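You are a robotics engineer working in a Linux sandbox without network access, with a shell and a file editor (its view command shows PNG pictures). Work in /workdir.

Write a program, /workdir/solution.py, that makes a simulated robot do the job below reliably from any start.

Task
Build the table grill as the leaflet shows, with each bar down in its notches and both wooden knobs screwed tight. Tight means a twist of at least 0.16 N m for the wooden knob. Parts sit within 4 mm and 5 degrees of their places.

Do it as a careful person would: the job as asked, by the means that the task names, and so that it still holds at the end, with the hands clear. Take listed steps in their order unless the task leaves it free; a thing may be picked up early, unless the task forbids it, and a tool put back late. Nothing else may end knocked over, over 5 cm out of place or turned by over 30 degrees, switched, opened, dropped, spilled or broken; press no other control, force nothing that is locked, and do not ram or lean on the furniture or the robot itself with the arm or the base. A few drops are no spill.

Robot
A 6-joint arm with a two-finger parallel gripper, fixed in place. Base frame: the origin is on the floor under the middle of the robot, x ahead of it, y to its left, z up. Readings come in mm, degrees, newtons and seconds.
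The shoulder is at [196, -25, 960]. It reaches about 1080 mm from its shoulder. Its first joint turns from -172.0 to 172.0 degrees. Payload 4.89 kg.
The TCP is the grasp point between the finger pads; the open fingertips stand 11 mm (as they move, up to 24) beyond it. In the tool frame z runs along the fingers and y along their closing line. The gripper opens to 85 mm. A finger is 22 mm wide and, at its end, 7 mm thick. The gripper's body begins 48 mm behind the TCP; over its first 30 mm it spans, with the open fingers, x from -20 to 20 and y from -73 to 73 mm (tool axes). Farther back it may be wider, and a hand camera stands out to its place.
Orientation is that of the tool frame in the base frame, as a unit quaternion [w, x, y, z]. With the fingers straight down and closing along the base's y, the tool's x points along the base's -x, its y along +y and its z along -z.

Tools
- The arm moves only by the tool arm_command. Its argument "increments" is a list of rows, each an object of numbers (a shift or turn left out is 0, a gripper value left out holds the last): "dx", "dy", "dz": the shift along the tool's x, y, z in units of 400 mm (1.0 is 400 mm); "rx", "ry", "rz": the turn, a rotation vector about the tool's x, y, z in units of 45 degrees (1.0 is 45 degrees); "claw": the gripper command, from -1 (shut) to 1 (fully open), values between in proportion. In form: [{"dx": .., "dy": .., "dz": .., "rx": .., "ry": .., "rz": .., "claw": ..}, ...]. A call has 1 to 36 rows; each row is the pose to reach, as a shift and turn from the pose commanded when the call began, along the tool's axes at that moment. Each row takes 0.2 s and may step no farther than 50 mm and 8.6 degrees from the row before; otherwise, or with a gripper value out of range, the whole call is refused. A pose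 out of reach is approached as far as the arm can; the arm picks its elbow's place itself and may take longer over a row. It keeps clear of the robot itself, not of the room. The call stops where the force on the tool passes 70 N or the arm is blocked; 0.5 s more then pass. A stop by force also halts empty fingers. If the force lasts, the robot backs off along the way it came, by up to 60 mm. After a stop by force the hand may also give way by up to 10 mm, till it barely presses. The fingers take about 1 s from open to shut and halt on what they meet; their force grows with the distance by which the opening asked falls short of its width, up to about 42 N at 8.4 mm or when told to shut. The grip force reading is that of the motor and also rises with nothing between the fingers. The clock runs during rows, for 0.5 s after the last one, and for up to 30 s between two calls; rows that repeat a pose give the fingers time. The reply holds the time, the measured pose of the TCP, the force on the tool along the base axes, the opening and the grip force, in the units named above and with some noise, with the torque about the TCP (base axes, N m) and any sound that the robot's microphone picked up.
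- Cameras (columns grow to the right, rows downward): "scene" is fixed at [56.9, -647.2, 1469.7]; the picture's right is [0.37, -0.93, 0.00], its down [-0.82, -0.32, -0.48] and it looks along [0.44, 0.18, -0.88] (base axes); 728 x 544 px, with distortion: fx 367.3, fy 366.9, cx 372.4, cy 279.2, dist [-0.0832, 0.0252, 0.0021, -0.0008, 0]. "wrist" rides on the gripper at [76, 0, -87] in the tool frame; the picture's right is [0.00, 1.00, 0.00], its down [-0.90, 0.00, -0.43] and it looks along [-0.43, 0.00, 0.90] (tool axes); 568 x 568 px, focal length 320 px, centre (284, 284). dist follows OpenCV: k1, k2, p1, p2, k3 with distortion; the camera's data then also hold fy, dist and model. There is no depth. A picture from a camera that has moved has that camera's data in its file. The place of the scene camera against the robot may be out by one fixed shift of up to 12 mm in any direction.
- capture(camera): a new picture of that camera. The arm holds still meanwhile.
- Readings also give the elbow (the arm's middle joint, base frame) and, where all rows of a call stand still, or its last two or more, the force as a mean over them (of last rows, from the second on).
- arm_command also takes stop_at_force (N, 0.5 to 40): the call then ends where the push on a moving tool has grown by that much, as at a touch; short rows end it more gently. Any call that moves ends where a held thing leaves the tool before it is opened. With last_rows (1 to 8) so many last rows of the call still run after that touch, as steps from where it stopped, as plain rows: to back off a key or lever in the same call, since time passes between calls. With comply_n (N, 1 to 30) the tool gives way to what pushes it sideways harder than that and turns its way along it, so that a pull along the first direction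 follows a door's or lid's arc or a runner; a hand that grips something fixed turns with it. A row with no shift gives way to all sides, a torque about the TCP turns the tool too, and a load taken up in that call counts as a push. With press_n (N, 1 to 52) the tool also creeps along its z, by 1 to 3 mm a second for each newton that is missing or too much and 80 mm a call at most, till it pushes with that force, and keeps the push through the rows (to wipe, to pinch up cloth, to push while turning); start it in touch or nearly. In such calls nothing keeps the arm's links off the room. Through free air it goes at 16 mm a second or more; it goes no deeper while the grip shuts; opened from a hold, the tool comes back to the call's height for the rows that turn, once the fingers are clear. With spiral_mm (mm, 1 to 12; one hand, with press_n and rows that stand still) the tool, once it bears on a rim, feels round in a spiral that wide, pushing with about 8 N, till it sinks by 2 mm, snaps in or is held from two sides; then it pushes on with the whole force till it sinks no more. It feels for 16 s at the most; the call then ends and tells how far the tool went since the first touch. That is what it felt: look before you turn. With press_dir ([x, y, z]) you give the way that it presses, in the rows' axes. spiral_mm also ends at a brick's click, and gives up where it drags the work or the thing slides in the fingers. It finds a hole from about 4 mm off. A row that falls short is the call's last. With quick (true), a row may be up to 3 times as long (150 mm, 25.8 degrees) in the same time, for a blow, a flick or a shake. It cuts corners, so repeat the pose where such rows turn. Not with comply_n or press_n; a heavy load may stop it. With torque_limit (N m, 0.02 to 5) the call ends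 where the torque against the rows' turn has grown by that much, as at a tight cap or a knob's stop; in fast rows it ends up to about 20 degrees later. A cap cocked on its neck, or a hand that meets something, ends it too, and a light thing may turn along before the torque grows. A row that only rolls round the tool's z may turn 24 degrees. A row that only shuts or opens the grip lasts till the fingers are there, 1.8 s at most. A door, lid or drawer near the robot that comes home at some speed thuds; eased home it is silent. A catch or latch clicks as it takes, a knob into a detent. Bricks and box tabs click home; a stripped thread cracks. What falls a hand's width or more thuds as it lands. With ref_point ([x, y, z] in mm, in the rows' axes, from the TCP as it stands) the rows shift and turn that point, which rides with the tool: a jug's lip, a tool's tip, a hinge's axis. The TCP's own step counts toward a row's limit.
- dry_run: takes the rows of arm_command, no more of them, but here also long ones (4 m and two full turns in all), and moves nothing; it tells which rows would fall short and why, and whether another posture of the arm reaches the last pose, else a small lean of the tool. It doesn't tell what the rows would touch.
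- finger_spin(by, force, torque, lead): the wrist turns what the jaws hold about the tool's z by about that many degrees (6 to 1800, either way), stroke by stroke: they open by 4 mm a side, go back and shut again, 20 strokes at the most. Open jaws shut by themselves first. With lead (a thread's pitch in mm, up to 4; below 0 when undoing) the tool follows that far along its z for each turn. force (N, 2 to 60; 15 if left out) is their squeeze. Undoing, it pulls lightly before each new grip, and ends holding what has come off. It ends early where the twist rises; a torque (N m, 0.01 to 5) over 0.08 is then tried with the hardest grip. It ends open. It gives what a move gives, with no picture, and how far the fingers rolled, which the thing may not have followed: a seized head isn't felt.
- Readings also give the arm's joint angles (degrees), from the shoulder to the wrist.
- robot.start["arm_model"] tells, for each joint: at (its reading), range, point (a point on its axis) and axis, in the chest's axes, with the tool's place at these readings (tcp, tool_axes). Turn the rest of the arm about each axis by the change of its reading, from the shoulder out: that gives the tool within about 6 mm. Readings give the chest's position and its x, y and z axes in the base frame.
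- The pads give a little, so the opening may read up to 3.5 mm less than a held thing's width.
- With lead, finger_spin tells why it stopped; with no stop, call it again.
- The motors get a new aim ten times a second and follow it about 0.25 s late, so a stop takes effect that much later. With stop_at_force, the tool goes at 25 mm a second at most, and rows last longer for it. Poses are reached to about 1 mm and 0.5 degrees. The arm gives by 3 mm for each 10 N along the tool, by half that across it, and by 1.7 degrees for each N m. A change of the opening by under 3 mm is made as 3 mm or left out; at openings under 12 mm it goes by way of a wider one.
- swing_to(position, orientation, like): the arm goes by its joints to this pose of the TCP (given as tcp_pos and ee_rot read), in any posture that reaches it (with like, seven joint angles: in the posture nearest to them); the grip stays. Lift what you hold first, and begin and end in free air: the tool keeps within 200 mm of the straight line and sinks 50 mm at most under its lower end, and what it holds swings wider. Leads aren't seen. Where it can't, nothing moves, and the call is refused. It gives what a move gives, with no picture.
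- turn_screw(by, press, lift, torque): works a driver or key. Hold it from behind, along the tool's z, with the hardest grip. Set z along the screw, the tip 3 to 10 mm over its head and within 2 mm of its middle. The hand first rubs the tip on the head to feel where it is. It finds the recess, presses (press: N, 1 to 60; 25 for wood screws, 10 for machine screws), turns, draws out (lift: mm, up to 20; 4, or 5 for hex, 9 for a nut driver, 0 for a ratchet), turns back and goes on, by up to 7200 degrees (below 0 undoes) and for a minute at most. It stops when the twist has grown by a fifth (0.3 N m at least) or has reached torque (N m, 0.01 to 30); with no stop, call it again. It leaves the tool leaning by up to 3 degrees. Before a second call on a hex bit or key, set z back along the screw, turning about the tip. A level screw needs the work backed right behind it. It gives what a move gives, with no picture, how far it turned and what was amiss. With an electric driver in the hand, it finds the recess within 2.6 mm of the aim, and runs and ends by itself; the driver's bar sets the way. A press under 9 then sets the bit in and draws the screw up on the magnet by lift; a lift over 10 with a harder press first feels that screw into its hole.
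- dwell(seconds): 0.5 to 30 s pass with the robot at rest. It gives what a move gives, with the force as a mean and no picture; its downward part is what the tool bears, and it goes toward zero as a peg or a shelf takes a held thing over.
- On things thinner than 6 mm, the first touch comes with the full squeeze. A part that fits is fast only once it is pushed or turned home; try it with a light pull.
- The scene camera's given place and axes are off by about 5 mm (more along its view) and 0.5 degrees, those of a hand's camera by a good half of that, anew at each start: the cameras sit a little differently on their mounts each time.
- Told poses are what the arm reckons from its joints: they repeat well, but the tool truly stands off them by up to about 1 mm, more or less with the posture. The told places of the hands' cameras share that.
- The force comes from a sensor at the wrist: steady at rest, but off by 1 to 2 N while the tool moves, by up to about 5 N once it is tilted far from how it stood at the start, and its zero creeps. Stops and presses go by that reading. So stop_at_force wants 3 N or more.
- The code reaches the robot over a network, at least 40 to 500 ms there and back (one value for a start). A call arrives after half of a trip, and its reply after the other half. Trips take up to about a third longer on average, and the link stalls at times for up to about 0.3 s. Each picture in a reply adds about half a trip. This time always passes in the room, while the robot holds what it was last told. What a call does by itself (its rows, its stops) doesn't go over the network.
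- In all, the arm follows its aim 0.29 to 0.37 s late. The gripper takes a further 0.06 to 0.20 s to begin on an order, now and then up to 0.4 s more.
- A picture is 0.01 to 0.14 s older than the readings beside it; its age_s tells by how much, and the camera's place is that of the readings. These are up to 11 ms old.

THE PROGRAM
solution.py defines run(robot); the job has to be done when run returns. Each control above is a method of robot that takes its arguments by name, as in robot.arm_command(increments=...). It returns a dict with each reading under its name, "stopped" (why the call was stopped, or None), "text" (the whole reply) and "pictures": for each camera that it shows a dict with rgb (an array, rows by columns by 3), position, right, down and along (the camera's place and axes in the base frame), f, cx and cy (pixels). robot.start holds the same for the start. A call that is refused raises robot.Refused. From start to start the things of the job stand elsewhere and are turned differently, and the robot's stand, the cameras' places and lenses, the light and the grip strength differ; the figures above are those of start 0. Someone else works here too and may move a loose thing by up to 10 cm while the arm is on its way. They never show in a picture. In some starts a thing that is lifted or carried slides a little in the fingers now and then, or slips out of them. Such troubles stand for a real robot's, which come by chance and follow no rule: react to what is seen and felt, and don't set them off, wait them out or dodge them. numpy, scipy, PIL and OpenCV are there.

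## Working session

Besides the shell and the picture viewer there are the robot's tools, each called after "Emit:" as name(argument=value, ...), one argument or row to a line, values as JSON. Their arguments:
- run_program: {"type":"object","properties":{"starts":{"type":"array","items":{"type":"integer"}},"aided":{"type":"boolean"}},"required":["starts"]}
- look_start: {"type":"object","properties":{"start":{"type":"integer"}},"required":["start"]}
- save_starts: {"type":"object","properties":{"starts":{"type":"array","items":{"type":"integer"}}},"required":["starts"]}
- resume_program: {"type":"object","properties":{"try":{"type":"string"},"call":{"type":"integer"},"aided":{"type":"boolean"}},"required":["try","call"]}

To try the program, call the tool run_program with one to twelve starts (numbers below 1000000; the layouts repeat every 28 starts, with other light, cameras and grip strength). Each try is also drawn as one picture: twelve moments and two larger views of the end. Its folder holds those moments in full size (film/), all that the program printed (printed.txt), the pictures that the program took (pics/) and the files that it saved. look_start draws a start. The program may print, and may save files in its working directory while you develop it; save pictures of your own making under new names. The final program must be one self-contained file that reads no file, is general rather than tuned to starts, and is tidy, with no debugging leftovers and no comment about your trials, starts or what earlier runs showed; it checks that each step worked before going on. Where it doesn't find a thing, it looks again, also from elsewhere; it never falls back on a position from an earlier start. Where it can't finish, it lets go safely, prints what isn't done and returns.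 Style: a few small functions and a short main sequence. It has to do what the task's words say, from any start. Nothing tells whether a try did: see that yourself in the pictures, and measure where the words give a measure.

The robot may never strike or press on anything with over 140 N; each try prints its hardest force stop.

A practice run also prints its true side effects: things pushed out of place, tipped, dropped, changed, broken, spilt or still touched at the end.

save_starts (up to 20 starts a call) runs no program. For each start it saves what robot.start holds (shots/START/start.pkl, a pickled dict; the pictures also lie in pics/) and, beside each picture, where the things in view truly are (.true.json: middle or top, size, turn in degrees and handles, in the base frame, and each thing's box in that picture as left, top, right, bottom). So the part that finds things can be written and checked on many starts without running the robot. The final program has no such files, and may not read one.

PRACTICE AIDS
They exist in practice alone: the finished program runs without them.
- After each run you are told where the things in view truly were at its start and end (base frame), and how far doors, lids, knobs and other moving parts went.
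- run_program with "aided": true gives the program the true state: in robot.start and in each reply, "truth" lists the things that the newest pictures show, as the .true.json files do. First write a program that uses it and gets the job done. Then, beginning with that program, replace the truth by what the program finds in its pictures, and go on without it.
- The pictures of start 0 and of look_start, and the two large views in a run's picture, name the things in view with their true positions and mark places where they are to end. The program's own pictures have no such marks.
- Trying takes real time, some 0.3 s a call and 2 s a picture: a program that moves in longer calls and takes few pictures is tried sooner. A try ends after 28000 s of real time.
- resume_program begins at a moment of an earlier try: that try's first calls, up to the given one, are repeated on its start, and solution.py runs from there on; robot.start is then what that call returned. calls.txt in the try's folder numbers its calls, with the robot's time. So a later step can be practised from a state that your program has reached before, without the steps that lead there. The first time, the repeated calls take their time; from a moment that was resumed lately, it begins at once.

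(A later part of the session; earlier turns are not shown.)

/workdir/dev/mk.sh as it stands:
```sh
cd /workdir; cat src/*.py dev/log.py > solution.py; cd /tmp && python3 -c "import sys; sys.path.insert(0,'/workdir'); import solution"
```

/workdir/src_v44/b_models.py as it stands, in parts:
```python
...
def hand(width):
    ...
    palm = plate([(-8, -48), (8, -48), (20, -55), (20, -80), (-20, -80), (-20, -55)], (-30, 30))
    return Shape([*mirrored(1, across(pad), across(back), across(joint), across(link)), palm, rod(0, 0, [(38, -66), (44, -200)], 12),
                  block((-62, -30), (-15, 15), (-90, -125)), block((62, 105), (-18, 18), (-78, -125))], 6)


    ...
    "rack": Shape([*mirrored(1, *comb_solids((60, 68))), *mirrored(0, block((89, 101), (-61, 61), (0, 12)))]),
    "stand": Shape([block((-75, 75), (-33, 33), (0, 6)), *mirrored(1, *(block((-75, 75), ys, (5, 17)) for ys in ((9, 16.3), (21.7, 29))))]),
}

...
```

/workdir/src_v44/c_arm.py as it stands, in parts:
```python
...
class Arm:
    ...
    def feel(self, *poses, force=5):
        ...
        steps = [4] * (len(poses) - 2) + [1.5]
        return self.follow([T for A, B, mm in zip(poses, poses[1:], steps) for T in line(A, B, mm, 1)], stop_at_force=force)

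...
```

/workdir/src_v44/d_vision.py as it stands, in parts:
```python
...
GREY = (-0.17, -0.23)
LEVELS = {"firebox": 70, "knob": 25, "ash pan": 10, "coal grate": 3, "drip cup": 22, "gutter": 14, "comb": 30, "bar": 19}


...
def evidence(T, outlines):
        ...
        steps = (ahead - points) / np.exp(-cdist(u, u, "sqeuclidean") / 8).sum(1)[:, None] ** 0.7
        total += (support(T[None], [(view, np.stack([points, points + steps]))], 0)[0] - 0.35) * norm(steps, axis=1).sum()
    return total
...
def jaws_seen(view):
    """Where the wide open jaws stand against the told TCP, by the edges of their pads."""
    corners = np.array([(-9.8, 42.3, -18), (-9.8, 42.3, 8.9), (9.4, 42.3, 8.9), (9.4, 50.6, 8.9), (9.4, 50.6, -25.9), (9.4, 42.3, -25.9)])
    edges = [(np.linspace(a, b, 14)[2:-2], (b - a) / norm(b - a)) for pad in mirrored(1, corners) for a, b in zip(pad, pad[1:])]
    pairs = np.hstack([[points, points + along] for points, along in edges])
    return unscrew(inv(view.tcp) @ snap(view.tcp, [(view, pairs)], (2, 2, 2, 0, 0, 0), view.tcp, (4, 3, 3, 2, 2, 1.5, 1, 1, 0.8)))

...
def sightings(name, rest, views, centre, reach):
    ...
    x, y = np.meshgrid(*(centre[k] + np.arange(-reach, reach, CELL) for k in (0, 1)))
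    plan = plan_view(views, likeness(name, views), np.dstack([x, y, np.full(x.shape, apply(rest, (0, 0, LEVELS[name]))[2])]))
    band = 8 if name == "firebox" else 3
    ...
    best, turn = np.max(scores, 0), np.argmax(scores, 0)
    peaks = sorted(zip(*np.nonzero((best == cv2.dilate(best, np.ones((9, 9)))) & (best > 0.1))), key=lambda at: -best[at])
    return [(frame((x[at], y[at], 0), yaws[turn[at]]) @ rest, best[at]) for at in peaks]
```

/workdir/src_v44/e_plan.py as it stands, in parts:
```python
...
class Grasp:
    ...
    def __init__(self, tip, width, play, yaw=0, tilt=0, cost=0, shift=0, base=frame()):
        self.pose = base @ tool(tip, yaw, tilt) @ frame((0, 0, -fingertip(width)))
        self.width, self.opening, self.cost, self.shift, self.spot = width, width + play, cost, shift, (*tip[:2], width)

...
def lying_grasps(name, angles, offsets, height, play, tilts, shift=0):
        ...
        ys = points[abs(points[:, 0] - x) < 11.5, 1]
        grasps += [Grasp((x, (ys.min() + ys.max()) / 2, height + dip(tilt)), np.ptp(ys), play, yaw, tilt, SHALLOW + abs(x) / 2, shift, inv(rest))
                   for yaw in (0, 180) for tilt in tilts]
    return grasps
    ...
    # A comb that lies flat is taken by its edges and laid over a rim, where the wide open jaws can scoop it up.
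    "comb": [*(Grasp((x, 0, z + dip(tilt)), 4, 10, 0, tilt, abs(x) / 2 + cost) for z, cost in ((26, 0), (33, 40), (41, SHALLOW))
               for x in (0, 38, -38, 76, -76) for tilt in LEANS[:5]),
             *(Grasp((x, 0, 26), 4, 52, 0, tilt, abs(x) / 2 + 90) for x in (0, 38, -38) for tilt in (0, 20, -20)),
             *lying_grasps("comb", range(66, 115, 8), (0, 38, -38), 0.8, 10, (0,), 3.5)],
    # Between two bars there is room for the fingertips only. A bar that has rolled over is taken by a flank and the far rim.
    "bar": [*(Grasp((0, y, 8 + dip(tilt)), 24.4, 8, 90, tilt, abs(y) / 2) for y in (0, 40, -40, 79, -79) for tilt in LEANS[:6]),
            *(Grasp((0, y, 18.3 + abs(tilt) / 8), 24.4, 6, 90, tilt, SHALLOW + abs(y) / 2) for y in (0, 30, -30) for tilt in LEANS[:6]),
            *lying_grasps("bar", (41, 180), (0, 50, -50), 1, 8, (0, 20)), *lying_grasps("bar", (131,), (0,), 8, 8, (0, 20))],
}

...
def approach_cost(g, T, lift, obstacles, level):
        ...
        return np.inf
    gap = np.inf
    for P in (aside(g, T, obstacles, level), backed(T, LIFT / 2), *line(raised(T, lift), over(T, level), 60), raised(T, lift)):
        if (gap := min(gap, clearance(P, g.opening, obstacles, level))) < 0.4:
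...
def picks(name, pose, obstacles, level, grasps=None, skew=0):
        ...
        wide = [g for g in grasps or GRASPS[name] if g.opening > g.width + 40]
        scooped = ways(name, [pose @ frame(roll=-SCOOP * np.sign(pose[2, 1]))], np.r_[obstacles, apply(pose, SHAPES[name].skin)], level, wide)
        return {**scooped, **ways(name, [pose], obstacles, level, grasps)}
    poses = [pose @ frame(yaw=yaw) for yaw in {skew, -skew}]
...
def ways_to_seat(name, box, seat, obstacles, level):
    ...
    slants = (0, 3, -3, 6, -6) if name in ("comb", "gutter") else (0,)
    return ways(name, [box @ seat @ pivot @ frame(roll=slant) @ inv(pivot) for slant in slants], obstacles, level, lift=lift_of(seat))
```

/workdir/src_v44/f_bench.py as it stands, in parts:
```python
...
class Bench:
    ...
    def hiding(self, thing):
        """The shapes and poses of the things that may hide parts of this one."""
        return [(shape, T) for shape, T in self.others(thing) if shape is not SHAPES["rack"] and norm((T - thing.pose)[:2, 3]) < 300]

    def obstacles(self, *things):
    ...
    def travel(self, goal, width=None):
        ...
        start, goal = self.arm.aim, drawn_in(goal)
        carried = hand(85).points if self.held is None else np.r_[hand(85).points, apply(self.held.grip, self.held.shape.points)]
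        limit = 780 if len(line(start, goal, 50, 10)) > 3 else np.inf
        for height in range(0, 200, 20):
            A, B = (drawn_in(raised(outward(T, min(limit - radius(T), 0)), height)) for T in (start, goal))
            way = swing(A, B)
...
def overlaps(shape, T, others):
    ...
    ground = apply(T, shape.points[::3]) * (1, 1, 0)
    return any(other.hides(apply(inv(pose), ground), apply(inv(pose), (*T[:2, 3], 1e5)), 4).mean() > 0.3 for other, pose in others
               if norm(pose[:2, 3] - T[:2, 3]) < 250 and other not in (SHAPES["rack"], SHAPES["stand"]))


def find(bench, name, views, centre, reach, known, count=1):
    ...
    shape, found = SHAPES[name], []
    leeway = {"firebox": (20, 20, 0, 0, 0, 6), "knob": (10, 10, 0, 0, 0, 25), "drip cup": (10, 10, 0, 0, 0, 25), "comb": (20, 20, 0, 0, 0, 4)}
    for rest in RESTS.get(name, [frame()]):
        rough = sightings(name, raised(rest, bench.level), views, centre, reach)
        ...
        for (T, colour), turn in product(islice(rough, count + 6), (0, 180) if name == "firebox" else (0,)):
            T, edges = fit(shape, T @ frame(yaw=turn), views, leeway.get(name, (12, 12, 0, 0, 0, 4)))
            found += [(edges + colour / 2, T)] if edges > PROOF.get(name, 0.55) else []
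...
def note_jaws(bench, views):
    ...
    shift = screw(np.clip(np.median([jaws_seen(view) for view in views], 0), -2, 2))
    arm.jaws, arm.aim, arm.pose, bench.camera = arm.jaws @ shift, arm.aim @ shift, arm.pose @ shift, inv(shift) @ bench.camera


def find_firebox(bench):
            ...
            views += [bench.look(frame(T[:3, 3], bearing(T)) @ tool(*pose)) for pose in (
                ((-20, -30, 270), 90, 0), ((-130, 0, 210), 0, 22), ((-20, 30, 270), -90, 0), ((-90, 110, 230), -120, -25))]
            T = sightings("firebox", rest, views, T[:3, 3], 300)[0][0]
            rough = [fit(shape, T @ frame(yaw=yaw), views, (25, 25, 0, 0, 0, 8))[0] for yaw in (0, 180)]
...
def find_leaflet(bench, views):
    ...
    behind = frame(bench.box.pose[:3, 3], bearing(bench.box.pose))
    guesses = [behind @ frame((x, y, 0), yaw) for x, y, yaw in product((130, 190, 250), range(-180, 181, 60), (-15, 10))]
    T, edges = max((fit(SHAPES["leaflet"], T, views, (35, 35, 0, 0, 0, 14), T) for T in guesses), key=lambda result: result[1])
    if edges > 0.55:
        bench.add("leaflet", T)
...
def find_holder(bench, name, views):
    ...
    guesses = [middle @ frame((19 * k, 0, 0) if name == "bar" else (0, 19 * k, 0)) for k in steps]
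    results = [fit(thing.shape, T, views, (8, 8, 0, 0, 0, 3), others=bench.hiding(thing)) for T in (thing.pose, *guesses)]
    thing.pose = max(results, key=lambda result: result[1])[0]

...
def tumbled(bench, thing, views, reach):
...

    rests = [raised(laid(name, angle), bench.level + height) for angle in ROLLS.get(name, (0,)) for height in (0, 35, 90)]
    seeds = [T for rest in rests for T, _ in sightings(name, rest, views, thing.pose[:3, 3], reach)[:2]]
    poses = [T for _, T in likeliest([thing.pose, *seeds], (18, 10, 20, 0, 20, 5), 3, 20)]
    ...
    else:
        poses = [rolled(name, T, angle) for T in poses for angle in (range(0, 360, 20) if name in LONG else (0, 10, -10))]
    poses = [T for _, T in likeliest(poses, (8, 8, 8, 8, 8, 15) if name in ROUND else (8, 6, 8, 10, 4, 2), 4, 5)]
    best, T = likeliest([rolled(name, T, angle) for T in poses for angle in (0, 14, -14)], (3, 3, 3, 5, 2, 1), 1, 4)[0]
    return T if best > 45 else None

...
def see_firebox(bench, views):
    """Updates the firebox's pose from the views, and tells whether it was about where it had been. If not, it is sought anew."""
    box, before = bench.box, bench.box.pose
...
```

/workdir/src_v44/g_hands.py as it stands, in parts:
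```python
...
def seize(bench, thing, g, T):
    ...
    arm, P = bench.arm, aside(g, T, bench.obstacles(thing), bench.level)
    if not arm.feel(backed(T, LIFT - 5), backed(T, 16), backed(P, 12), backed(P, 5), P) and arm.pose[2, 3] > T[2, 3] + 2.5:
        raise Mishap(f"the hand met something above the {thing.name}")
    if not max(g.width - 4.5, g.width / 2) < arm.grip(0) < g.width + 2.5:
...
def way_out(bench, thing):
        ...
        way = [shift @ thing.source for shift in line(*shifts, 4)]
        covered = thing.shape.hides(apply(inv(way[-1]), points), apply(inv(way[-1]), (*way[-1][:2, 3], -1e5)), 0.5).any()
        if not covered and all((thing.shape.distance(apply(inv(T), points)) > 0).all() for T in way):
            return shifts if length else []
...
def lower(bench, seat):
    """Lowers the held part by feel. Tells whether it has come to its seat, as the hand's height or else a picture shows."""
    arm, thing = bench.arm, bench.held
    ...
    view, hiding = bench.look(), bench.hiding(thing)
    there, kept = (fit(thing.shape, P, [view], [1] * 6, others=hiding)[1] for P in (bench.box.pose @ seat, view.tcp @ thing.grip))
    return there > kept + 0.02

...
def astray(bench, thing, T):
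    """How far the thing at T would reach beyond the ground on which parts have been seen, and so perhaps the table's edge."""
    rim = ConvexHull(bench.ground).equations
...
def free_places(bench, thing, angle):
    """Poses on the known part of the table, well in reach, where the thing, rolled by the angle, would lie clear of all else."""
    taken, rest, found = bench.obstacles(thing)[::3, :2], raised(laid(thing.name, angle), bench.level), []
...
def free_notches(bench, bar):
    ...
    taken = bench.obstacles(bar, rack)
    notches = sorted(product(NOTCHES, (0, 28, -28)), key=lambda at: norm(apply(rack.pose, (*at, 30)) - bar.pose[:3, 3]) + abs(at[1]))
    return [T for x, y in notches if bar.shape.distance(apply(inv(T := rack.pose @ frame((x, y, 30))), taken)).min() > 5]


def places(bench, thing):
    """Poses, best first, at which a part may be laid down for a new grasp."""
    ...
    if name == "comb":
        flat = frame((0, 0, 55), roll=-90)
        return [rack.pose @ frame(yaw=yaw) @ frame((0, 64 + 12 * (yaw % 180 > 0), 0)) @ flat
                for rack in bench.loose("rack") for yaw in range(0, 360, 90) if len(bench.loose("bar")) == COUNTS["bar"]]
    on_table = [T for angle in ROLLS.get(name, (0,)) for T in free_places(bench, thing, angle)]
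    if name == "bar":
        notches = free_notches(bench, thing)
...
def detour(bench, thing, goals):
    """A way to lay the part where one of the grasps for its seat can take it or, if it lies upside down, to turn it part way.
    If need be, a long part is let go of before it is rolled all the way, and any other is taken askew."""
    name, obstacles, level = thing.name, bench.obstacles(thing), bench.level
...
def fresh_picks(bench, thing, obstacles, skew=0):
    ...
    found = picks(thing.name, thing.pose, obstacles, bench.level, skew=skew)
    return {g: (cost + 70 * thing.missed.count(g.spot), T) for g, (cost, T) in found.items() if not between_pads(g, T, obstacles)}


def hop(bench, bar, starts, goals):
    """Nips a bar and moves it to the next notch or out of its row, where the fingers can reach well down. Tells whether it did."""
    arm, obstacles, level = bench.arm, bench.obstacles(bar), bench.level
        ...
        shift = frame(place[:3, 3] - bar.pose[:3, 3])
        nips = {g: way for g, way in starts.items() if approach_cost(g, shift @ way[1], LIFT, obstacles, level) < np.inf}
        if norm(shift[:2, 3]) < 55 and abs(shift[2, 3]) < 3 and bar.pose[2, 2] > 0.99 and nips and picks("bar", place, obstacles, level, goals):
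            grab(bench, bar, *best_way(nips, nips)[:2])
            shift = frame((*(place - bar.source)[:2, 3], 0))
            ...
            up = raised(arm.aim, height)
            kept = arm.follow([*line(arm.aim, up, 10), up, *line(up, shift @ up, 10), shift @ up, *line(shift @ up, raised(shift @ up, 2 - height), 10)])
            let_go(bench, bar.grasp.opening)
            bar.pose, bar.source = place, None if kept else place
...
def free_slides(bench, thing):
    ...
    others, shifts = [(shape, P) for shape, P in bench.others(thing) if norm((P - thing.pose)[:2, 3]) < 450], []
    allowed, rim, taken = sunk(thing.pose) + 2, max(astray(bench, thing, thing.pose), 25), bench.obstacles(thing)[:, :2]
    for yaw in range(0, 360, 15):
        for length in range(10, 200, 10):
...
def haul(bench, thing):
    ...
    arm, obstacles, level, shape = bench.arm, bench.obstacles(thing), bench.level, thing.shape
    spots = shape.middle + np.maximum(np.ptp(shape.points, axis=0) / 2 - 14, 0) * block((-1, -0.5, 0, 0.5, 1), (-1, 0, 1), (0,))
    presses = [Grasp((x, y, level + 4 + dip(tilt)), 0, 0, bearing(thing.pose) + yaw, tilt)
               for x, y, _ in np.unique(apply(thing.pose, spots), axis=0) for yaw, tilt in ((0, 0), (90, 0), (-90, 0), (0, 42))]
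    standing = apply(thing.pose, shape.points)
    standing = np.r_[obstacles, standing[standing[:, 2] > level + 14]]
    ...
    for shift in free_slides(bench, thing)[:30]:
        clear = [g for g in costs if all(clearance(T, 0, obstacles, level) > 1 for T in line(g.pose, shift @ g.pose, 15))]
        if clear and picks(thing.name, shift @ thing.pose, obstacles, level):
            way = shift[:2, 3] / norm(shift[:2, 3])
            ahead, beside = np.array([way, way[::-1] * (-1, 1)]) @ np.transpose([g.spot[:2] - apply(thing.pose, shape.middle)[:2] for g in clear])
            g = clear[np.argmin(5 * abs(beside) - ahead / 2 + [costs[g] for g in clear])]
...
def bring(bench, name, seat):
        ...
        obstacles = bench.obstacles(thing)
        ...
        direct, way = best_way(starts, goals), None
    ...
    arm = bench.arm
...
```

```bash
cd /workdir && cat dev/sub.py && cat > dev/wrap.py <<'EOF'
import ast,glob
before={f:open(f).read() for f in sorted(glob.glob('src/*.py'))}
def sub(f,a,b):
    f=glob.glob(f'src/{f}_*.py')[0]; s=open(f).read(); assert s.count(a)==1,(f,a,s.count(a)); open(f,'w').write(s.replace(a,b))
sub('b','''across(link)), palm, rod(0, 0, [(38, -66), (44, -200)], 12),
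                  block((-62''','''across(link)),
                  palm, rod(0, 0, [(38, -66), (44, -200)], 12),
                  block((-62''')
sub('b','''(0, 6)), *mirrored(1, *(block((-75''','''(0, 6)),
                    *mirrored(1, *(block((-75''')
sub('c','''        return self.follow([T for A, B, mm in zip(poses, poses[1:], steps) for T in line(A, B, mm, 1)], stop_at_force=force)''',
'''        way = [T for A, B, mm in zip(poses, poses[1:], steps) for T in line(A, B, mm, 1)]
        return self.follow(way, stop_at_force=force)''')
sub('d','''"coal grate": 3, "drip cup": 22, "gutter": 14,''','''"coal grate": 3, "drip cup": 22,
          "gutter": 14,''')
sub('d','''        total += (support(T[None], [(view, np.stack([points, points + steps]))], 0)[0] - 0.35) * norm(steps, axis=1).sum()''',
'''        share = support(T[None], [(view, np.stack([points, points + steps]))], 0)[0]
        total += (share - 0.35) * norm(steps, axis=1).sum()''')
sub('d','''(9.4, 42.3, 8.9), (9.4, 50.6, 8.9),''','''(9.4, 42.3, 8.9),
                        (9.4, 50.6, 8.9),''')
sub('d','''(b - a) / norm(b - a)) for pad in''','''(b - a) / norm(b - a))
             for pad in''')
sub('d','''    return unscrew(inv(view.tcp) @ snap(view.tcp, [(view, pairs)], (2, 2, 2, 0, 0, 0), view.tcp, (4, 3, 3, 2, 2, 1.5, 1, 1, 0.8)))''',
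'''    jaws = snap(view.tcp, [(view, pairs)], (2, 2, 2, 0, 0, 0), view.tcp, (4, 3, 3, 2, 2, 1.5, 1, 1, 0.8))
    return unscrew(inv(view.tcp) @ jaws)''')
sub('d','''    plan = plan_view(views, likeness(name, views), np.dstack([x, y, np.full(x.shape, apply(rest, (0, 0, LEVELS[name]))[2])]))''',
'''    z = np.full(x.shape, apply(rest, (0, 0, LEVELS[name]))[2])
    plan = plan_view(views, likeness(name, views), np.dstack([x, y, z]))''')
sub('d','''    peaks = sorted(zip(*np.nonzero((best == cv2.dilate(best, np.ones((9, 9)))) & (best > 0.1))), key=lambda at: -best[at])
    return [(frame((x[at], y[at], 0), yaws[turn[at]]) @ rest, best[at]) for at in peaks]''',
'''    peaks = zip(*np.nonzero((best == cv2.dilate(best, np.ones((9, 9)))) & (best > 0.1)))
    return [(frame((x[at], y[at], 0), yaws[turn[at]]) @ rest, best[at])
            for at in sorted(peaks, key=lambda at: -best[at])]''')
sub('e','''        self.width, self.opening, self.cost, self.shift, self.spot = width, width + play, cost, shift, (*tip[:2], width)''',
'''        self.width, self.opening, self.spot = width, width + play, (*tip[:2], width)
        self.cost, self.shift = cost, shift''')
sub('e','''np.ptp(ys), play, yaw, tilt, SHALLOW + abs(x) / 2, shift, inv(rest))
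                   for yaw''','''np.ptp(ys), play, yaw, tilt,
                         SHALLOW + abs(x) / 2, shift, inv(rest)) for yaw''')
sub('e','''abs(x) / 2 + cost) for z, cost in ((26, 0), (33, 40), (41, SHALLOW))
               for x in (0, 38, -38, 76, -76) for tilt''','''abs(x) / 2 + cost)
               for z, cost in ((26, 0), (33, 40), (41, SHALLOW)) for x in (0, 38, -38, 76, -76) for tilt''')
sub('e','''    # Between two bars there is room for the fingertips only. A bar that has rolled over is taken by a flank and the far rim.
''','''    # Between two bars there is room for the fingertips only. One that has rolled over is taken by a flank and a rim.
''')
sub('e','''abs(y) / 2) for y in (0, 40, -40, 79, -79)''','''abs(y) / 2)
              for y in (0, 40, -40, 79, -79)''')
sub('e','''SHALLOW + abs(y) / 2) for y in (0, 30''','''SHALLOW + abs(y) / 2)
              for y in (0, 30''')
sub('e','''8, (0, 20)), *lying_grasps("bar", (131,)''','''8, (0, 20)),
            *lying_grasps("bar", (131,)''')
sub('e','''    gap = np.inf
    for P in (aside(g, T, obstacles, level), backed(T, LIFT / 2), *line(raised(T, lift), over(T, level), 60), raised(T, lift)):''',
'''    gap, above = np.inf, raised(T, lift)
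    for P in (aside(g, T, obstacles, level), backed(T, LIFT / 2), *line(above, over(T, level), 60), above):''')
sub('e','''        scooped = ways(name, [pose @ frame(roll=-SCOOP * np.sign(pose[2, 1]))], np.r_[obstacles, apply(pose, SHAPES[name].skin)], level, wide)
''','''        steeper = pose @ frame(roll=-SCOOP * np.sign(pose[2, 1]))
        scooped = ways(name, [steeper], np.r_[obstacles, apply(pose, SHAPES[name].skin)], level, wide)
''')
sub('e','''    return ways(name, [box @ seat @ pivot @ frame(roll=slant) @ inv(pivot) for slant in slants], obstacles, level, lift=lift_of(seat))''',
'''    poses = [box @ seat @ pivot @ frame(roll=slant) @ inv(pivot) for slant in slants]
    return ways(name, poses, obstacles, level, lift=lift_of(seat))''')
sub('f','''in self.others(thing) if shape is not''','''in self.others(thing)
                if shape is not''')
sub('f','''        carried = hand(85).points if self.held is None else np.r_[hand(85).points, apply(self.held.grip, self.held.shape.points)]
''','''        carried = hand(85).points
        if self.held:
            carried = np.r_[carried, apply(self.held.grip, self.held.shape.points)]
''')
sub('f','''.mean() > 0.3 for other, pose in others
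''','''.mean() > 0.3
               for other, pose in others
''')
sub('f','''    leeway = {"firebox": (20, 20, 0, 0, 0, 6), "knob": (10, 10, 0, 0, 0, 25), "drip cup": (10, 10, 0, 0, 0, 25), "comb": (20, 20, 0, 0, 0, 4)}
''','''    shift, twist = {"firebox": (20, 6), "knob": (10, 25), "drip cup": (10, 25), "comb": (20, 4)}.get(name, (12, 4))
''')
sub('f','''leeway.get(name, (12, 12, 0, 0, 0, 4)))''','''(shift, shift, 0, 0, 0, twist))''')
sub('f','''    arm.jaws, arm.aim, arm.pose, bench.camera = arm.jaws @ shift, arm.aim @ shift, arm.pose @ shift, inv(shift) @ bench.camera
''','''    arm.jaws, arm.aim, arm.pose = arm.jaws @ shift, arm.aim @ shift, arm.pose @ shift
    bench.camera = inv(shift) @ bench.camera
''')
sub('f','''((-130, 0, 210), 0, 22), ((-20, 30''','''((-130, 0, 210), 0, 22),
                ((-20, 30''')
sub('f','''frame((x, y, 0), yaw) for x, y, yaw in product((130''','''frame((x, y, 0), yaw)
               for x, y, yaw in product((130''')
sub('f','''    T, edges = max((fit(SHAPES["leaflet"], T, views, (35, 35, 0, 0, 0, 14), T) for T in guesses), key=lambda result: result[1])
''','''    results = [fit(SHAPES["leaflet"], T, views, (35, 35, 0, 0, 0, 14), T) for T in guesses]
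    T, edges = max(results, key=lambda result: result[1])
''')
sub('f','''    results = [fit(thing.shape, T, views, (8, 8, 0, 0, 0, 3), others=bench.hiding(thing)) for T in (thing.pose, *guesses)]
''','''    hiding = bench.hiding(thing)
    results = [fit(thing.shape, T, views, (8, 8, 0, 0, 0, 3), others=hiding) for T in (thing.pose, *guesses)]
''')
sub('f','''    rests = [raised(laid(name, angle), bench.level + height) for angle''','''    rests = [raised(laid(name, angle), bench.level + height)
             for angle''')
sub('f','''    best, T = likeliest([rolled(name, T, angle) for T in poses for angle in (0, 14, -14)], (3, 3, 3, 5, 2, 1), 1, 4)[0]
''','''    poses = [rolled(name, T, angle) for T in poses for angle in (0, 14, -14)]
    best, T = likeliest(poses, (3, 3, 3, 5, 2, 1), 1, 4)[0]
''') 
sub('f','''        poses = [rolled(name, T, angle) for T in poses for angle in (range(0, 360, 20) if name in LONG else (0, 10, -10))]
''','''        angles = range(0, 360, 20) if name in LONG else (0, 10, -10)
        poses = [rolled(name, T, angle) for T in poses for angle in angles]
''')
sub('f','''"""Updates the firebox's pose from the views, and tells whether it was about where it had been. If not, it is sought anew."""''',
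'''"""Updates the firebox's pose from the views, and tells whether it was about as before. If not, seeks it anew."""''')
sub('g','''    if not arm.feel(backed(T, LIFT - 5), backed(T, 16), backed(P, 12), backed(P, 5), P) and arm.pose[2, 3] > T[2, 3] + 2.5:
''','''    arrived = arm.feel(backed(T, LIFT - 5), backed(T, 16), backed(P, 12), backed(P, 5), P)
    if not arrived and arm.pose[2, 3] > T[2, 3] + 2.5:
''')
sub('g','''        covered = thing.shape.hides(apply(inv(way[-1]), points), apply(inv(way[-1]), (*way[-1][:2, 3], -1e5)), 0.5).any()
''','''        end = way[-1]
        covered = thing.shape.hides(apply(inv(end), points), apply(inv(end), (*end[:2, 3], -1e5)), 0.5).any()
''')
sub('g','''"""Lowers the held part by feel. Tells whether it has come to its seat, as the hand's height or else a picture shows."""''',
'''"""Lowers the held part by feel. Tells whether it is in its seat, as the hand's height or else a picture shows."""''')
sub('g','''others=hiding)[1] for P in''','''others=hiding)[1]
                   for P in''')
sub('g','''"""How far the thing at T would reach beyond the ground on which parts have been seen, and so perhaps the table's edge."""''',
'''"""How far the thing at T would reach beyond the ground on which parts were seen, and so perhaps off the table."""''')
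sub('g','''"""Poses on the known part of the table, well in reach, where the thing, rolled by the angle, would lie clear of all else."""''',
'''"""Poses on the known ground, well in reach, where the thing, rolled by the angle, would lie clear of all else."""''')
sub('g','''    notches = sorted(product(NOTCHES, (0, 28, -28)), key=lambda at: norm(apply(rack.pose, (*at, 30)) - bar.pose[:3, 3]) + abs(at[1]))
    return [T for x, y in notches if bar.shape.distance(apply(inv(T := rack.pose @ frame((x, y, 30))), taken)).min() > 5]
''','''    notches = sorted(product(NOTCHES, (0, 28, -28)),
                     key=lambda at: norm(apply(rack.pose, (*at, 30)) - bar.pose[:3, 3]) + abs(at[1]))
    poses = [rack.pose @ frame((x, y, 30)) for x, y in notches]
    return [T for T in poses if bar.shape.distance(apply(inv(T), taken)).min() > 5]
''')
sub('g','''        flat = frame((0, 0, 55), roll=-90)
        return [rack.pose @ frame(yaw=yaw) @ frame((0, 64 + 12 * (yaw % 180 > 0), 0)) @ flat
                for rack in bench.loose("rack") for yaw in range(0, 360, 90) if len(bench.loose("bar")) == COUNTS["bar"]]
''','''        flat = frame((0, 0, 55), roll=-90)
        racks = bench.loose("rack") if len(bench.loose("bar")) == COUNTS["bar"] else []
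        return [rack.pose @ frame(yaw=yaw) @ frame((0, 64 + 12 * (yaw % 180 > 0), 0)) @ flat
                for rack in racks for yaw in range(0, 360, 90)]
''')
sub('g','''    """A way to lay the part where one of the grasps for its seat can take it or, if it lies upside down, to turn it part way.
''','''    """A way to lay the part where a grasp for its seat can take it or, if it lies upside down, to turn it part way.
''')
sub('g','''T) for g, (cost, T) in found.items() if not''','''T)
            for g, (cost, T) in found.items() if not''')
sub('g','''"""Nips a bar and moves it to the next notch or out of its row, where the fingers can reach well down. Tells whether it did."""''',
'''"""Nips a bar and moves it to the next notch or out of its row, where the fingers have room. False if it can't."""''')
sub('g','''        nips = {g: way for g, way in starts.items() if approach_cost(g, shift @ way[1], LIFT, obstacles, level) < np.inf}
        if norm(shift[:2, 3]) < 55 and abs(shift[2, 3]) < 3 and bar.pose[2, 2] > 0.99 and nips and picks("bar", place, obstacles, level, goals):
''','''        if norm(shift[:2, 3]) >= 55 or abs(shift[2, 3]) >= 3 or bar.pose[2, 2] <= 0.99:
            continue
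        nips = {g: way for g, way in starts.items()
                if approach_cost(g, shift @ way[1], LIFT, obstacles, level) < np.inf}
        if nips and picks("bar", place, obstacles, level, goals):
''')
sub('g','''*line(up, shift @ up, 10), shift @ up, *line(shift''','''*line(up, shift @ up, 10), shift @ up,
                               *line(shift''')
sub('g','''    allowed, rim, taken = sunk(thing.pose) + 2, max(astray(bench, thing, thing.pose), 25), bench.obstacles(thing)[:, :2]
''','''    allowed, rim = sunk(thing.pose) + 2, max(astray(bench, thing, thing.pose), 25)
    taken = bench.obstacles(thing)[:, :2]
''')
sub('g','''    spots = shape.middle + np.maximum(np.ptp(shape.points, axis=0) / 2 - 14, 0) * block((-1, -0.5, 0, 0.5, 1), (-1, 0, 1), (0,))
''','''    span, middle = np.maximum(np.ptp(shape.points, axis=0) / 2 - 14, 0), apply(thing.pose, shape.middle)
    spots = shape.middle + span * block((-1, -0.5, 0, 0.5, 1), (-1, 0, 1), (0,))
''')
sub('g','''axis=0) for yaw, tilt in ((0, 0)''','''axis=0)
               for yaw, tilt in ((0, 0)''')
sub('g','''        clear = [g for g in costs if all(clearance''','''        clear = [g for g in costs
                 if all(clearance''')
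sub('g','''[g.spot[:2] - apply(thing.pose, shape.middle)[:2] for g in clear]''','''[g.spot[:2] - middle[:2] for g in clear]''')
sub('g','''        starts, goals = fresh_picks(bench, thing, obstacles), ways_to_seat(name, bench.box.pose, seat, obstacles, bench.level)
''','''        starts = fresh_picks(bench, thing, obstacles)
        goals = ways_to_seat(name, bench.box.pose, seat, obstacles, bench.level)
''')
sub('g','''    holds = ways("knob", [bench.box.pose @ raised(knob.seat, 8)], bench.obstacles(knob), bench.level, GRASPS["knob"][:2])
''','''    standing = bench.box.pose @ raised(knob.seat, 8)
    holds = ways("knob", [standing], bench.obstacles(knob), bench.level, GRASPS["knob"][:2])
''')
sub('g','''"""Checks that the part and those like it are in their seats, from more sides if in doubt. One that isn't is loose again."""''',
'''"""Checks that the part and its like are seated, from more sides if in doubt. One that isn't counts as loose."""''')
EOF
python3 dev/wrap.py; awk 'length>120{print FILENAME":"FNR": "$0}' src/*.py; sh dev/mk.sh
```

```text
def sub(f,a,b):
    f='/workdir/src/'+f if '/' not in f else f
    s=open(f).read(); assert a in s,(f,a); open(f,'w').write(s.replace(a,b,1))
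def cut(f,a,b,new):
    f='/workdir/src/'+f if '/' not in f else f
    s=open(f).read(); i=s.index(a); j=s.index(b,i) if b else len(s); open(f,'w').write(s[:i]+new+s[j:])
src/g_hands.py:278:             ahead, beside = np.array([way, way[::-1] * (-1, 1)]) @ np.transpose([g.spot[:2] - middle[:2] for g in clear])
```

```bash
cd /workdir && python3 - <<'EOF'
import sys; sys.path.insert(0,'dev')
from sub import *
sub('g_hands.py','''            ahead, beside = np.array([way, way[::-1] * (-1, 1)]) @ np.transpose([g.spot[:2] - middle[:2] for g in clear])
''','''            offsets = np.transpose([g.spot[:2] - middle[:2] for g in clear])
            ahead, beside = np.array([way, way[::-1] * (-1, 1)]) @ offsets
''')
sub('z_main.py','except (Mishap, bench.robot.Refused) as trouble','except (Mishap, bench.robot.Refused, IndexError, ValueError) as trouble')
EOF
sh dev/mk.sh; awk 'length>120' src/*.py; diff -r src src_v44 | grep -c '^[<>]'; grep -n "^STEPS\|slip" solution.py | head
```

```text
170
599:STEPS = [
```

Emit:
run_program(
  starts=[56,85,87,88,89,62],
  aided=true,
)

```text
start 56: the program ran to its end; ended at 1313 s after 433 calls; force stops 0; side effects: none; picture: runs/045_start56/film.png
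truly, at the start (base frame, mm): grill firebox middle [802.0, -349.0, 793.0], turned -122.0 degrees; ash pan middle [959.0, -25.0, 759.0], turned -107.0 degrees; coal grate middle [1116.0, -149.0, 760.0], turned 52.0 degrees; notched comb middle [638.0, -214.0, 781.0], turned -142.0 degrees; notched comb middle [662.0, -244.0, 781.0], turned -142.0 degrees; grill bar middle [654.0, -610.0, 791.0], turned -135.0 degrees; grill bar middle [627.0, -637.0, 791.0], turned -135.0 degrees; grill bar middle [601.0, -664.0, 791.0], turned -135.0 degrees; grill bar middle [574.0, -691.0, 791.0], turned -135.0 degrees; grill bar middle [547.0, -718.0, 791.0], turned -135.0 degrees; grill bar middle [520.0, -745.0, 791.0], turned -135.0 degrees; drip cup middle [506.0, -425.0, 765.0], turned -46.0 degrees; fat gutter middle [399.0, -425.0, 759.0], turned -139.0 degrees; wooden knob middle [501.0, -311.0, 766.0], turned 128.0 degrees; wooden knob middle [417.0, -604.0, 766.0], turned -41.0 degrees
truly, at the end (base frame, mm): grill firebox middle [800.0, -352.0, 793.0], turned -121.0 degrees; ash pan middle [822.0, -365.0, 791.0], turned -122.0 degrees; coal grate middle [821.0, -364.0, 813.0], turned 58.0 degrees; notched comb middle [864.0, -390.0, 839.0], turned 58.0 degrees; notched comb middle [779.0, -339.0, 834.0], turned 59.0 degrees; grill bar middle [870.0, -283.0, 853.0], turned -121.0 degrees; grill bar middle [851.0, -316.0, 853.0], turned -121.0 degrees; grill bar middle [831.0, -348.0, 853.0], turned -121.0 degrees; grill bar middle [811.0, -381.0, 853.0], turned -121.0 degrees; grill bar middle [791.0, -413.0, 853.0], turned -121.0 degrees; grill bar middle [771.0, -445.0, 853.0], turned -121.0 degrees; drip cup middle [738.0, -314.0, 793.0], turned -28.0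 degrees; fat gutter middle [739.0, -315.0, 827.0], turned -121.0 degrees; wooden knob middle [903.0, -230.0, 839.0], turned 112.0 degrees; wooden knob middle [738.0, -500.0, 839.0], turned -130.0 degrees; comb stand middle [650.0, -229.0, 758.0], turned -142.0 degrees
Setback: the firebox has moved
The grill is built.

start 85: the program ran to its end; ended at 1167 s after 385 calls; force stops 0; side effects: none; picture: runs/045_start85/film.png
truly, at the start (base frame, mm): grill firebox middle [877.0, 42.0, 793.0], turned 84.0 degrees; ash pan middle [736.0, 490.0, 759.0], turned 63.0 degrees; coal grate middle [1000.0, 471.0, 760.0], turned -143.0 degrees; notched comb middle [652.0, 114.0, 781.0], turned -88.0 degrees; notched comb middle [690.0, 115.0, 781.0], turned -88.0 degrees; grill bar middle [880.0, -195.0, 791.0], turned -93.0 degrees; grill bar middle [878.0, -233.0, 791.0], turned -93.0 degrees; grill bar middle [876.0, -271.0, 791.0], turned -93.0 degrees; grill bar middle [874.0, -309.0, 791.0], turned -93.0 degrees; grill bar middle [872.0, -347.0, 791.0], turned -93.0 degrees; grill bar middle [870.0, -385.0, 791.0], turned -93.0 degrees; drip cup middle [741.0, -229.0, 765.0], turned -104.0 degrees; fat gutter middle [659.0, -217.0, 759.0], turned 88.0 degrees; wooden knob middle [796.0, -458.0, 766.0], turned -7.0 degrees; wooden knob middle [713.0, -394.0, 766.0], turned -172.0 degrees
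truly, at the end (base frame, mm): grill firebox middle [877.0, 41.0, 793.0], turned 84.0 degrees; ash pan middle [853.0, 44.0, 791.0], turned 84.0 degrees; coal grate middle [853.0, 44.0, 813.0], turned -96.0 degrees; notched comb middle [803.0, 50.0, 839.0], turned -96.0 degrees; notched comb middle [903.0, 39.0, 834.0], turned -96.0 degrees; grill bar middle [844.0, -50.0, 853.0], turned -96.0 degrees; grill bar middle [847.0, -12.0, 853.0], turned -96.0 degrees; grill bar middle [851.0, 25.0, 853.0], turned -96.0 degrees; grill bar middle [854.0, 63.0, 853.0], turned -96.0 degrees; grill bar middle [858.0, 101.0, 853.0], turned -96.0 degrees; grill bar middle [863.0, 139.0, 853.0], turned -96.0 degrees; fat gutter middle [950.0, 34.0, 827.0], turned 84.0 degrees; wooden knob middle [869.0, 201.0, 839.0], turned -74.0 degrees; wooden knob middle [836.0, -113.0, 839.0], turned -139.0 degrees; comb stand middle [671.0, 114.0, 758.0], turned -88.0 degrees; leaflet middle [1134.0, 102.0, 883.0], turned -97.0 degrees
The grill is built.

start 87: the program ran to its end; ended at 1328 s after 421 calls; force stops 0; side effects: none; picture: runs/045_start87/film.png
truly, at the start (base frame, mm): grill firebox middle [859.0, 145.0, 793.0], turned -85.0 degrees; ash pan middle [721.0, 452.0, 759.0], turned -89.0 degrees; coal grate middle [902.0, 506.0, 760.0], turned -91.0 degrees; notched comb middle [621.0, 182.0, 781.0], turned -89.0 degrees; notched comb middle [659.0, 183.0, 781.0], turned -89.0 degrees; grill bar middle [856.0, -82.0, 791.0], turned -89.0 degrees; grill bar middle [857.0, -120.0, 791.0], turned -89.0 degrees; grill bar middle [858.0, -158.0, 791.0], turned -89.0 degrees; grill bar middle [859.0, -196.0, 791.0], turned -89.0 degrees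; grill bar middle [860.0, -234.0, 791.0], turned -89.0 degrees; grill bar middle [861.0, -272.0, 791.0], turned -89.0 degrees; drip cup middle [812.0, -364.0, 765.0], turned 44.0 degrees; fat gutter middle [639.0, -153.0, 759.0], turned -96.0 degrees; wooden knob middle [727.0, -326.0, 766.0], turned -14.0 degrees; wooden knob middle [708.0, -98.0, 766.0], turned 115.0 degrees
truly, at the end (base frame, mm): grill firebox middle [859.0, 146.0, 793.0], turned -85.0 degrees; ash pan middle [883.0, 148.0, 791.0], turned -84.0 degrees; coal grate middle [883.0, 147.0, 813.0], turned -85.0 degrees; notched comb middle [934.0, 152.0, 839.0], turned 95.0 degrees; notched comb middle [834.0, 143.0, 834.0], turned 95.0 degrees; grill bar middle [875.0, 242.0, 853.0], turned 95.0 degrees; grill bar middle [878.0, 204.0, 853.0], turned -85.0 degrees; grill bar middle [882.0, 166.0, 853.0], turned -85.0 degrees; grill bar middle [885.0, 128.0, 853.0], turned -85.0 degrees; grill bar middle [888.0, 90.0, 853.0], turned -85.0 degrees; grill bar middle [891.0, 52.0, 853.0], turned -85.0 degrees; drip cup middle [786.0, 138.0, 793.0], turned 91.0 degrees; fat gutter middle [787.0, 139.0, 827.0], turned -85.0 degrees; wooden knob middle [898.0, -9.0, 839.0], turned 71.0 degrees; wooden knob middle [868.0, 305.0, 839.0], turned 136.0 degrees; comb stand middle [640.0, 182.0, 758.0], turned -89.0 degrees
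Setback: the knob has moved
The grill is built.

start 88: the program ran to its end; ended at 1127 s after 383 calls; force stops 0; side effects: none; picture: runs/045_start88/film.png
truly, at the start (base frame, mm): grill firebox middle [771.0, 219.0, 793.0], turned 76.0 degrees; ash pan middle [607.0, 540.0, 759.0], turned -89.0 degrees; coal grate middle [823.0, 543.0, 760.0], turned -165.0 degrees; notched comb middle [546.0, 277.0, 781.0], turned -105.0 degrees; notched comb middle [583.0, 267.0, 781.0], turned -105.0 degrees; grill bar middle [792.0, -33.0, 791.0], turned -85.0 degrees; grill bar middle [795.0, -70.0, 791.0], turned -85.0 degrees; grill bar middle [798.0, -108.0, 791.0], turned -85.0 degrees; grill bar middle [801.0, -146.0, 791.0], turned -85.0 degrees; grill bar middle [805.0, -184.0, 791.0], turned -85.0 degrees; grill bar middle [808.0, -222.0, 791.0], turned -85.0 degrees; drip cup middle [594.0, -140.0, 765.0], turned 176.0 degrees; fat gutter middle [524.0, -59.0, 759.0], turned 84.0 degrees; wooden knob middle [604.0, -38.0, 766.0], turned -138.0 degrees; wooden knob middle [599.0, -213.0, 766.0], turned 131.0 degrees
truly, at the end (base frame, mm): grill firebox middle [772.0, 219.0, 793.0], turned 76.0 degrees; ash pan middle [748.0, 225.0, 791.0], turned -104.0 degrees; coal grate middle [750.0, 225.0, 813.0], turned -104.0 degrees; notched comb middle [700.0, 237.0, 839.0], turned -104.0 degrees; notched comb middle [797.0, 212.0, 834.0], turned -104.0 degrees; grill bar middle [725.0, 132.0, 853.0], turned -104.0 degrees; grill bar middle [734.0, 169.0, 853.0], turned -104.0 degrees; grill bar middle [744.0, 206.0, 853.0], turned -104.0 degrees; grill bar middle [753.0, 243.0, 853.0], turned -104.0 degrees; grill bar middle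 [762.0, 280.0, 853.0], turned -104.0 degrees; grill bar middle [771.0, 317.0, 853.0], turned -104.0 degrees; fat gutter middle [842.0, 200.0, 827.0], turned -104.0 degrees; wooden knob middle [709.0, 71.0, 839.0], turned -140.0 degrees; wooden knob middle [787.0, 378.0, 839.0], turned -158.0 degrees; comb stand middle [565.0, 272.0, 758.0], turned -104.0 degrees; leaflet middle [1067.0, 134.0, 883.0], turned -90.0 degrees
The grill is built.

start 89: the program ran to its end; ended at 1231 s after 411 calls; force stops 0; side effects: none; picture: runs/045_start89/film.png
truly, at the start (base frame, mm): grill firebox middle [789.0, 195.0, 793.0], turned -91.0 degrees; ash pan middle [704.0, 575.0, 759.0], turned 78.0 degrees; coal grate middle [896.0, 568.0, 760.0], turned -75.0 degrees; notched comb middle [597.0, 247.0, 781.0], turned -77.0 degrees; notched comb middle [634.0, 255.0, 781.0], turned -77.0 degrees; grill bar middle [908.0, -69.0, 791.0], turned -93.0 degrees; grill bar middle [906.0, -107.0, 791.0], turned -93.0 degrees; grill bar middle [904.0, -145.0, 791.0], turned -93.0 degrees; grill bar middle [902.0, -183.0, 791.0], turned -93.0 degrees; grill bar middle [900.0, -221.0, 791.0], turned -93.0 degrees; grill bar middle [899.0, -259.0, 791.0], turned -93.0 degrees; drip cup middle [926.0, 99.0, 765.0], turned 86.0 degrees; fat gutter middle [629.0, -63.0, 759.0], turned -108.0 degrees; wooden knob middle [596.0, -244.0, 766.0], turned 130.0 degrees; wooden knob middle [680.0, -219.0, 766.0], turned 161.0 degrees; comb stand middle [615.0, 251.0, 758.0], turned -77.0 degrees
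truly, at the end (base frame, mm): grill firebox middle [790.0, 195.0, 793.0], turned -91.0 degrees; ash pan middle [815.0, 195.0, 791.0], turned 89.0 degrees; coal grate middle [814.0, 195.0, 813.0], turned -91.0 degrees; notched comb middle [864.0, 193.0, 839.0], turned 89.0 degrees; notched comb middle [764.0, 195.0, 834.0], turned 89.0 degrees; grill bar middle [816.0, 289.0, 853.0], turned -91.0 degrees; grill bar middle [814.0, 251.0, 853.0], turned -91.0 degrees; grill bar middle [814.0, 213.0, 853.0], turned -91.0 degrees; grill bar middle [813.0, 175.0, 853.0], turned -91.0 degrees; grill bar middle [812.0, 137.0, 853.0], turned -91.0 degrees; grill bar middle [812.0, 99.0, 853.0], turned -91.0 degrees; drip cup middle [717.0, 196.0, 793.0], turned 82.0 degrees; fat gutter middle [718.0, 196.0, 827.0], turned 89.0 degrees; wooden knob middle [811.0, 37.0, 839.0], turned -128.0 degrees; wooden knob middle [817.0, 353.0, 839.0], turned 131.0 degrees; comb stand middle [614.0, 251.0, 758.0], turned -78.0 degrees
Setback: the gutter isn't in its seat
The grill is built.

start 62: the program ran to its end; ended at 1179 s after 380 calls; force stops 0; side effects: none; picture: runs/045_start62/film.png
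truly, at the start (base frame, mm): grill firebox middle [832.0, 201.0, 793.0], turned -79.0 degrees; ash pan middle [642.0, 584.0, 759.0], turned -65.0 degrees; coal grate middle [886.0, 563.0, 760.0], turned 16.0 degrees; notched comb middle [604.0, 231.0, 781.0], turned -100.0 degrees; notched comb middle [641.0, 224.0, 781.0], turned -100.0 degrees; grill bar middle [810.0, -35.0, 791.0], turned -90.0 degrees; grill bar middle [810.0, -73.0, 791.0], turned -90.0 degrees; grill bar middle [810.0, -111.0, 791.0], turned -90.0 degrees; grill bar middle [810.0, -149.0, 791.0], turned -90.0 degrees; grill bar middle [810.0, -187.0, 791.0], turned -90.0 degrees; grill bar middle [810.0, -225.0, 791.0], turned -90.0 degrees; drip cup middle [649.0, 6.0, 765.0], turned 149.0 degrees; fat gutter middle [590.0, -121.0, 759.0], turned -86.0 degrees; wooden knob middle [662.0, -130.0, 772.0], turned -108.0 degrees; wooden knob middle [713.0, -345.0, 766.0], turned 19.0 degrees; comb stand middle [622.0, 227.0, 758.0], turned -100.0 degrees
truly, at the end (base frame, mm): grill firebox middle [831.0, 201.0, 793.0], turned -79.0 degrees; ash pan middle [856.0, 206.0, 791.0], turned -79.0 degrees; coal grate middle [856.0, 204.0, 813.0], turned -79.0 degrees; notched comb middle [904.0, 215.0, 839.0], turned 101.0 degrees; notched comb middle [806.0, 196.0, 834.0], turned 101.0 degrees; grill bar middle [837.0, 299.0, 853.0], turned -79.0 degrees; grill bar middle [843.0, 261.0, 853.0], turned -79.0 degrees; grill bar middle [851.0, 224.0, 853.0], turned -79.0 degrees; grill bar middle [857.0, 187.0, 853.0], turned -79.0 degrees; grill bar middle [865.0, 149.0, 853.0], turned -79.0 degrees; grill bar middle [873.0, 112.0, 853.0], turned -79.0 degrees; drip cup middle [759.0,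 188.0, 793.0], turned 168.0 degrees; fat gutter middle [759.0, 188.0, 827.0], turned -80.0 degrees; wooden knob middle [884.0, 51.0, 839.0], turned -85.0 degrees; wooden knob middle [826.0, 361.0, 839.0], turned -65.0 degrees; comb stand middle [620.0, 228.0, 758.0], turned -100.0 degrees
The grill is built.
```

```bash
cd /workdir && sh dev/br.sh 045 220 | grep -v 'bar: z3[0-9.]* HOP *$'; python3 dev/chk.py 045
```

```text
== runs/045_start56
SURVEY 
28 knob: DETOUR SETDOWN z15.9 
42 knob: TUM[-0.9,0.2,-0.9],tilt90/90 H84/89(-1,0,-4,0,-4,0) SP[-3.8,-1.0,-0.3] z73.8 !!75 the firebox has moved 
147 grate: DETOUR SETDOWN z0.3 
161 grate: TUM[-0.2,0.4,-1.6],tilt0/1 z52.9 
END 433 t1313 cpu171
== runs/045_start62
SURVEY 
28 knob: SLID67/75(2,0,1,0,4,0) SP[-2.0,2.6,-8.6] z71.0 Mz-0.26 
END 380 t1179 cpu129
== runs/045_start85
SURVEY 
192 comb: T(3,0,0;-0) z63.3 V51/58(-1,0,-1,1,5,0) 
END 385 t1167 cpu123
== runs/045_start87
SURVEY 
28 knob: DETOUR SETDOWN z15.8 
42 knob: TUM[0.1,1.2,-0.7],tilt90/89 SP[-2.5,1.7,-8.2] z73.1 Mz-0.29 
81 knob: !!87 the knob has moved 
87 knob: TUM[-0.3,1.,-0.7],tilt90/90 TUM[-0.3,1.,-1.1],tilt90/90 z73.0 Mz-0.29 
END 421 t1328 cpu199
== runs/045_start88
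SURVEY 
114 grate: T(3,-1,1;-0) z55.2 
194 comb: T(4,0,1;-0) z63.8 
314 bar: T(0,-1,3;0) SLID68/78(0,0,0,0,0,0) z102.1 
END 383 t1127 cpu141
== runs/045_start89
SURVEY 
61 knob: SLID64/76(1,0,-5,0,-2,0) z74.2 Mz-0.26 
113 grate: T(1,-3,0;-0) z53.0 
132 cup: T(0,-3,2;-0) z28.2 
151 gutter: z70.8 !!176 the gutter isn't in its seat V69/84(1,2,5,2,-1,0) V67/80(1,2,5,3,0,0) 
176 gutter: TUM[0.4,-2.2,0.4],tilt3/3 z67.6 
220 comb: T(0,-1,4;-0) SP[-3.2,-1.4,-3.4] z66.7 
312 bar: T(0,-3,0;-1) z102.4 
END 411 t1231 cpu175
045_start56  pan 1.1/1/0  gra 0.8/1/0  cup 0.1/0/0  gut 1.5/0/0  com 0.9/1/0  kno 0.9/0/0  bar 0.9/0/3
045_start62  pan 1.0/0/0  gra 1.8/0/0  cup 0.8/0/0  gut 0.7/1/0  com 0.3/0/0  kno 0.7/0/0  bar 1.6/0/3
045_start85  pan 0.5/0/0  gra 0.5/0/0  cup 0.4/0/0  gut 0.9/0/0  com 1.1/0/0  kno 0.6/0/0  bar 1.7/0/3
045_start87  pan 0.5/0/0  gra 1.4/1/0  cup 1.2/0/0  gut 0.5/1/0  com 1.4/1/0  kno 0.6/0/0  bar 2.3/1/3
045_start88  pan 0.3/0/0  gra 1.8/0/0  cup 1.9/0/0  gut 2.0/0/0  com 1.0/0/0  kno 2.0/0/0  bar 0.9/0/3
045_start89  pan 0.7/0/0  gra 0.6/0/0  cup 0.4/0/0  gut 0.8/0/0  com 0.9/0/0  kno 0.8/0/0  bar 1.6/0/3
```

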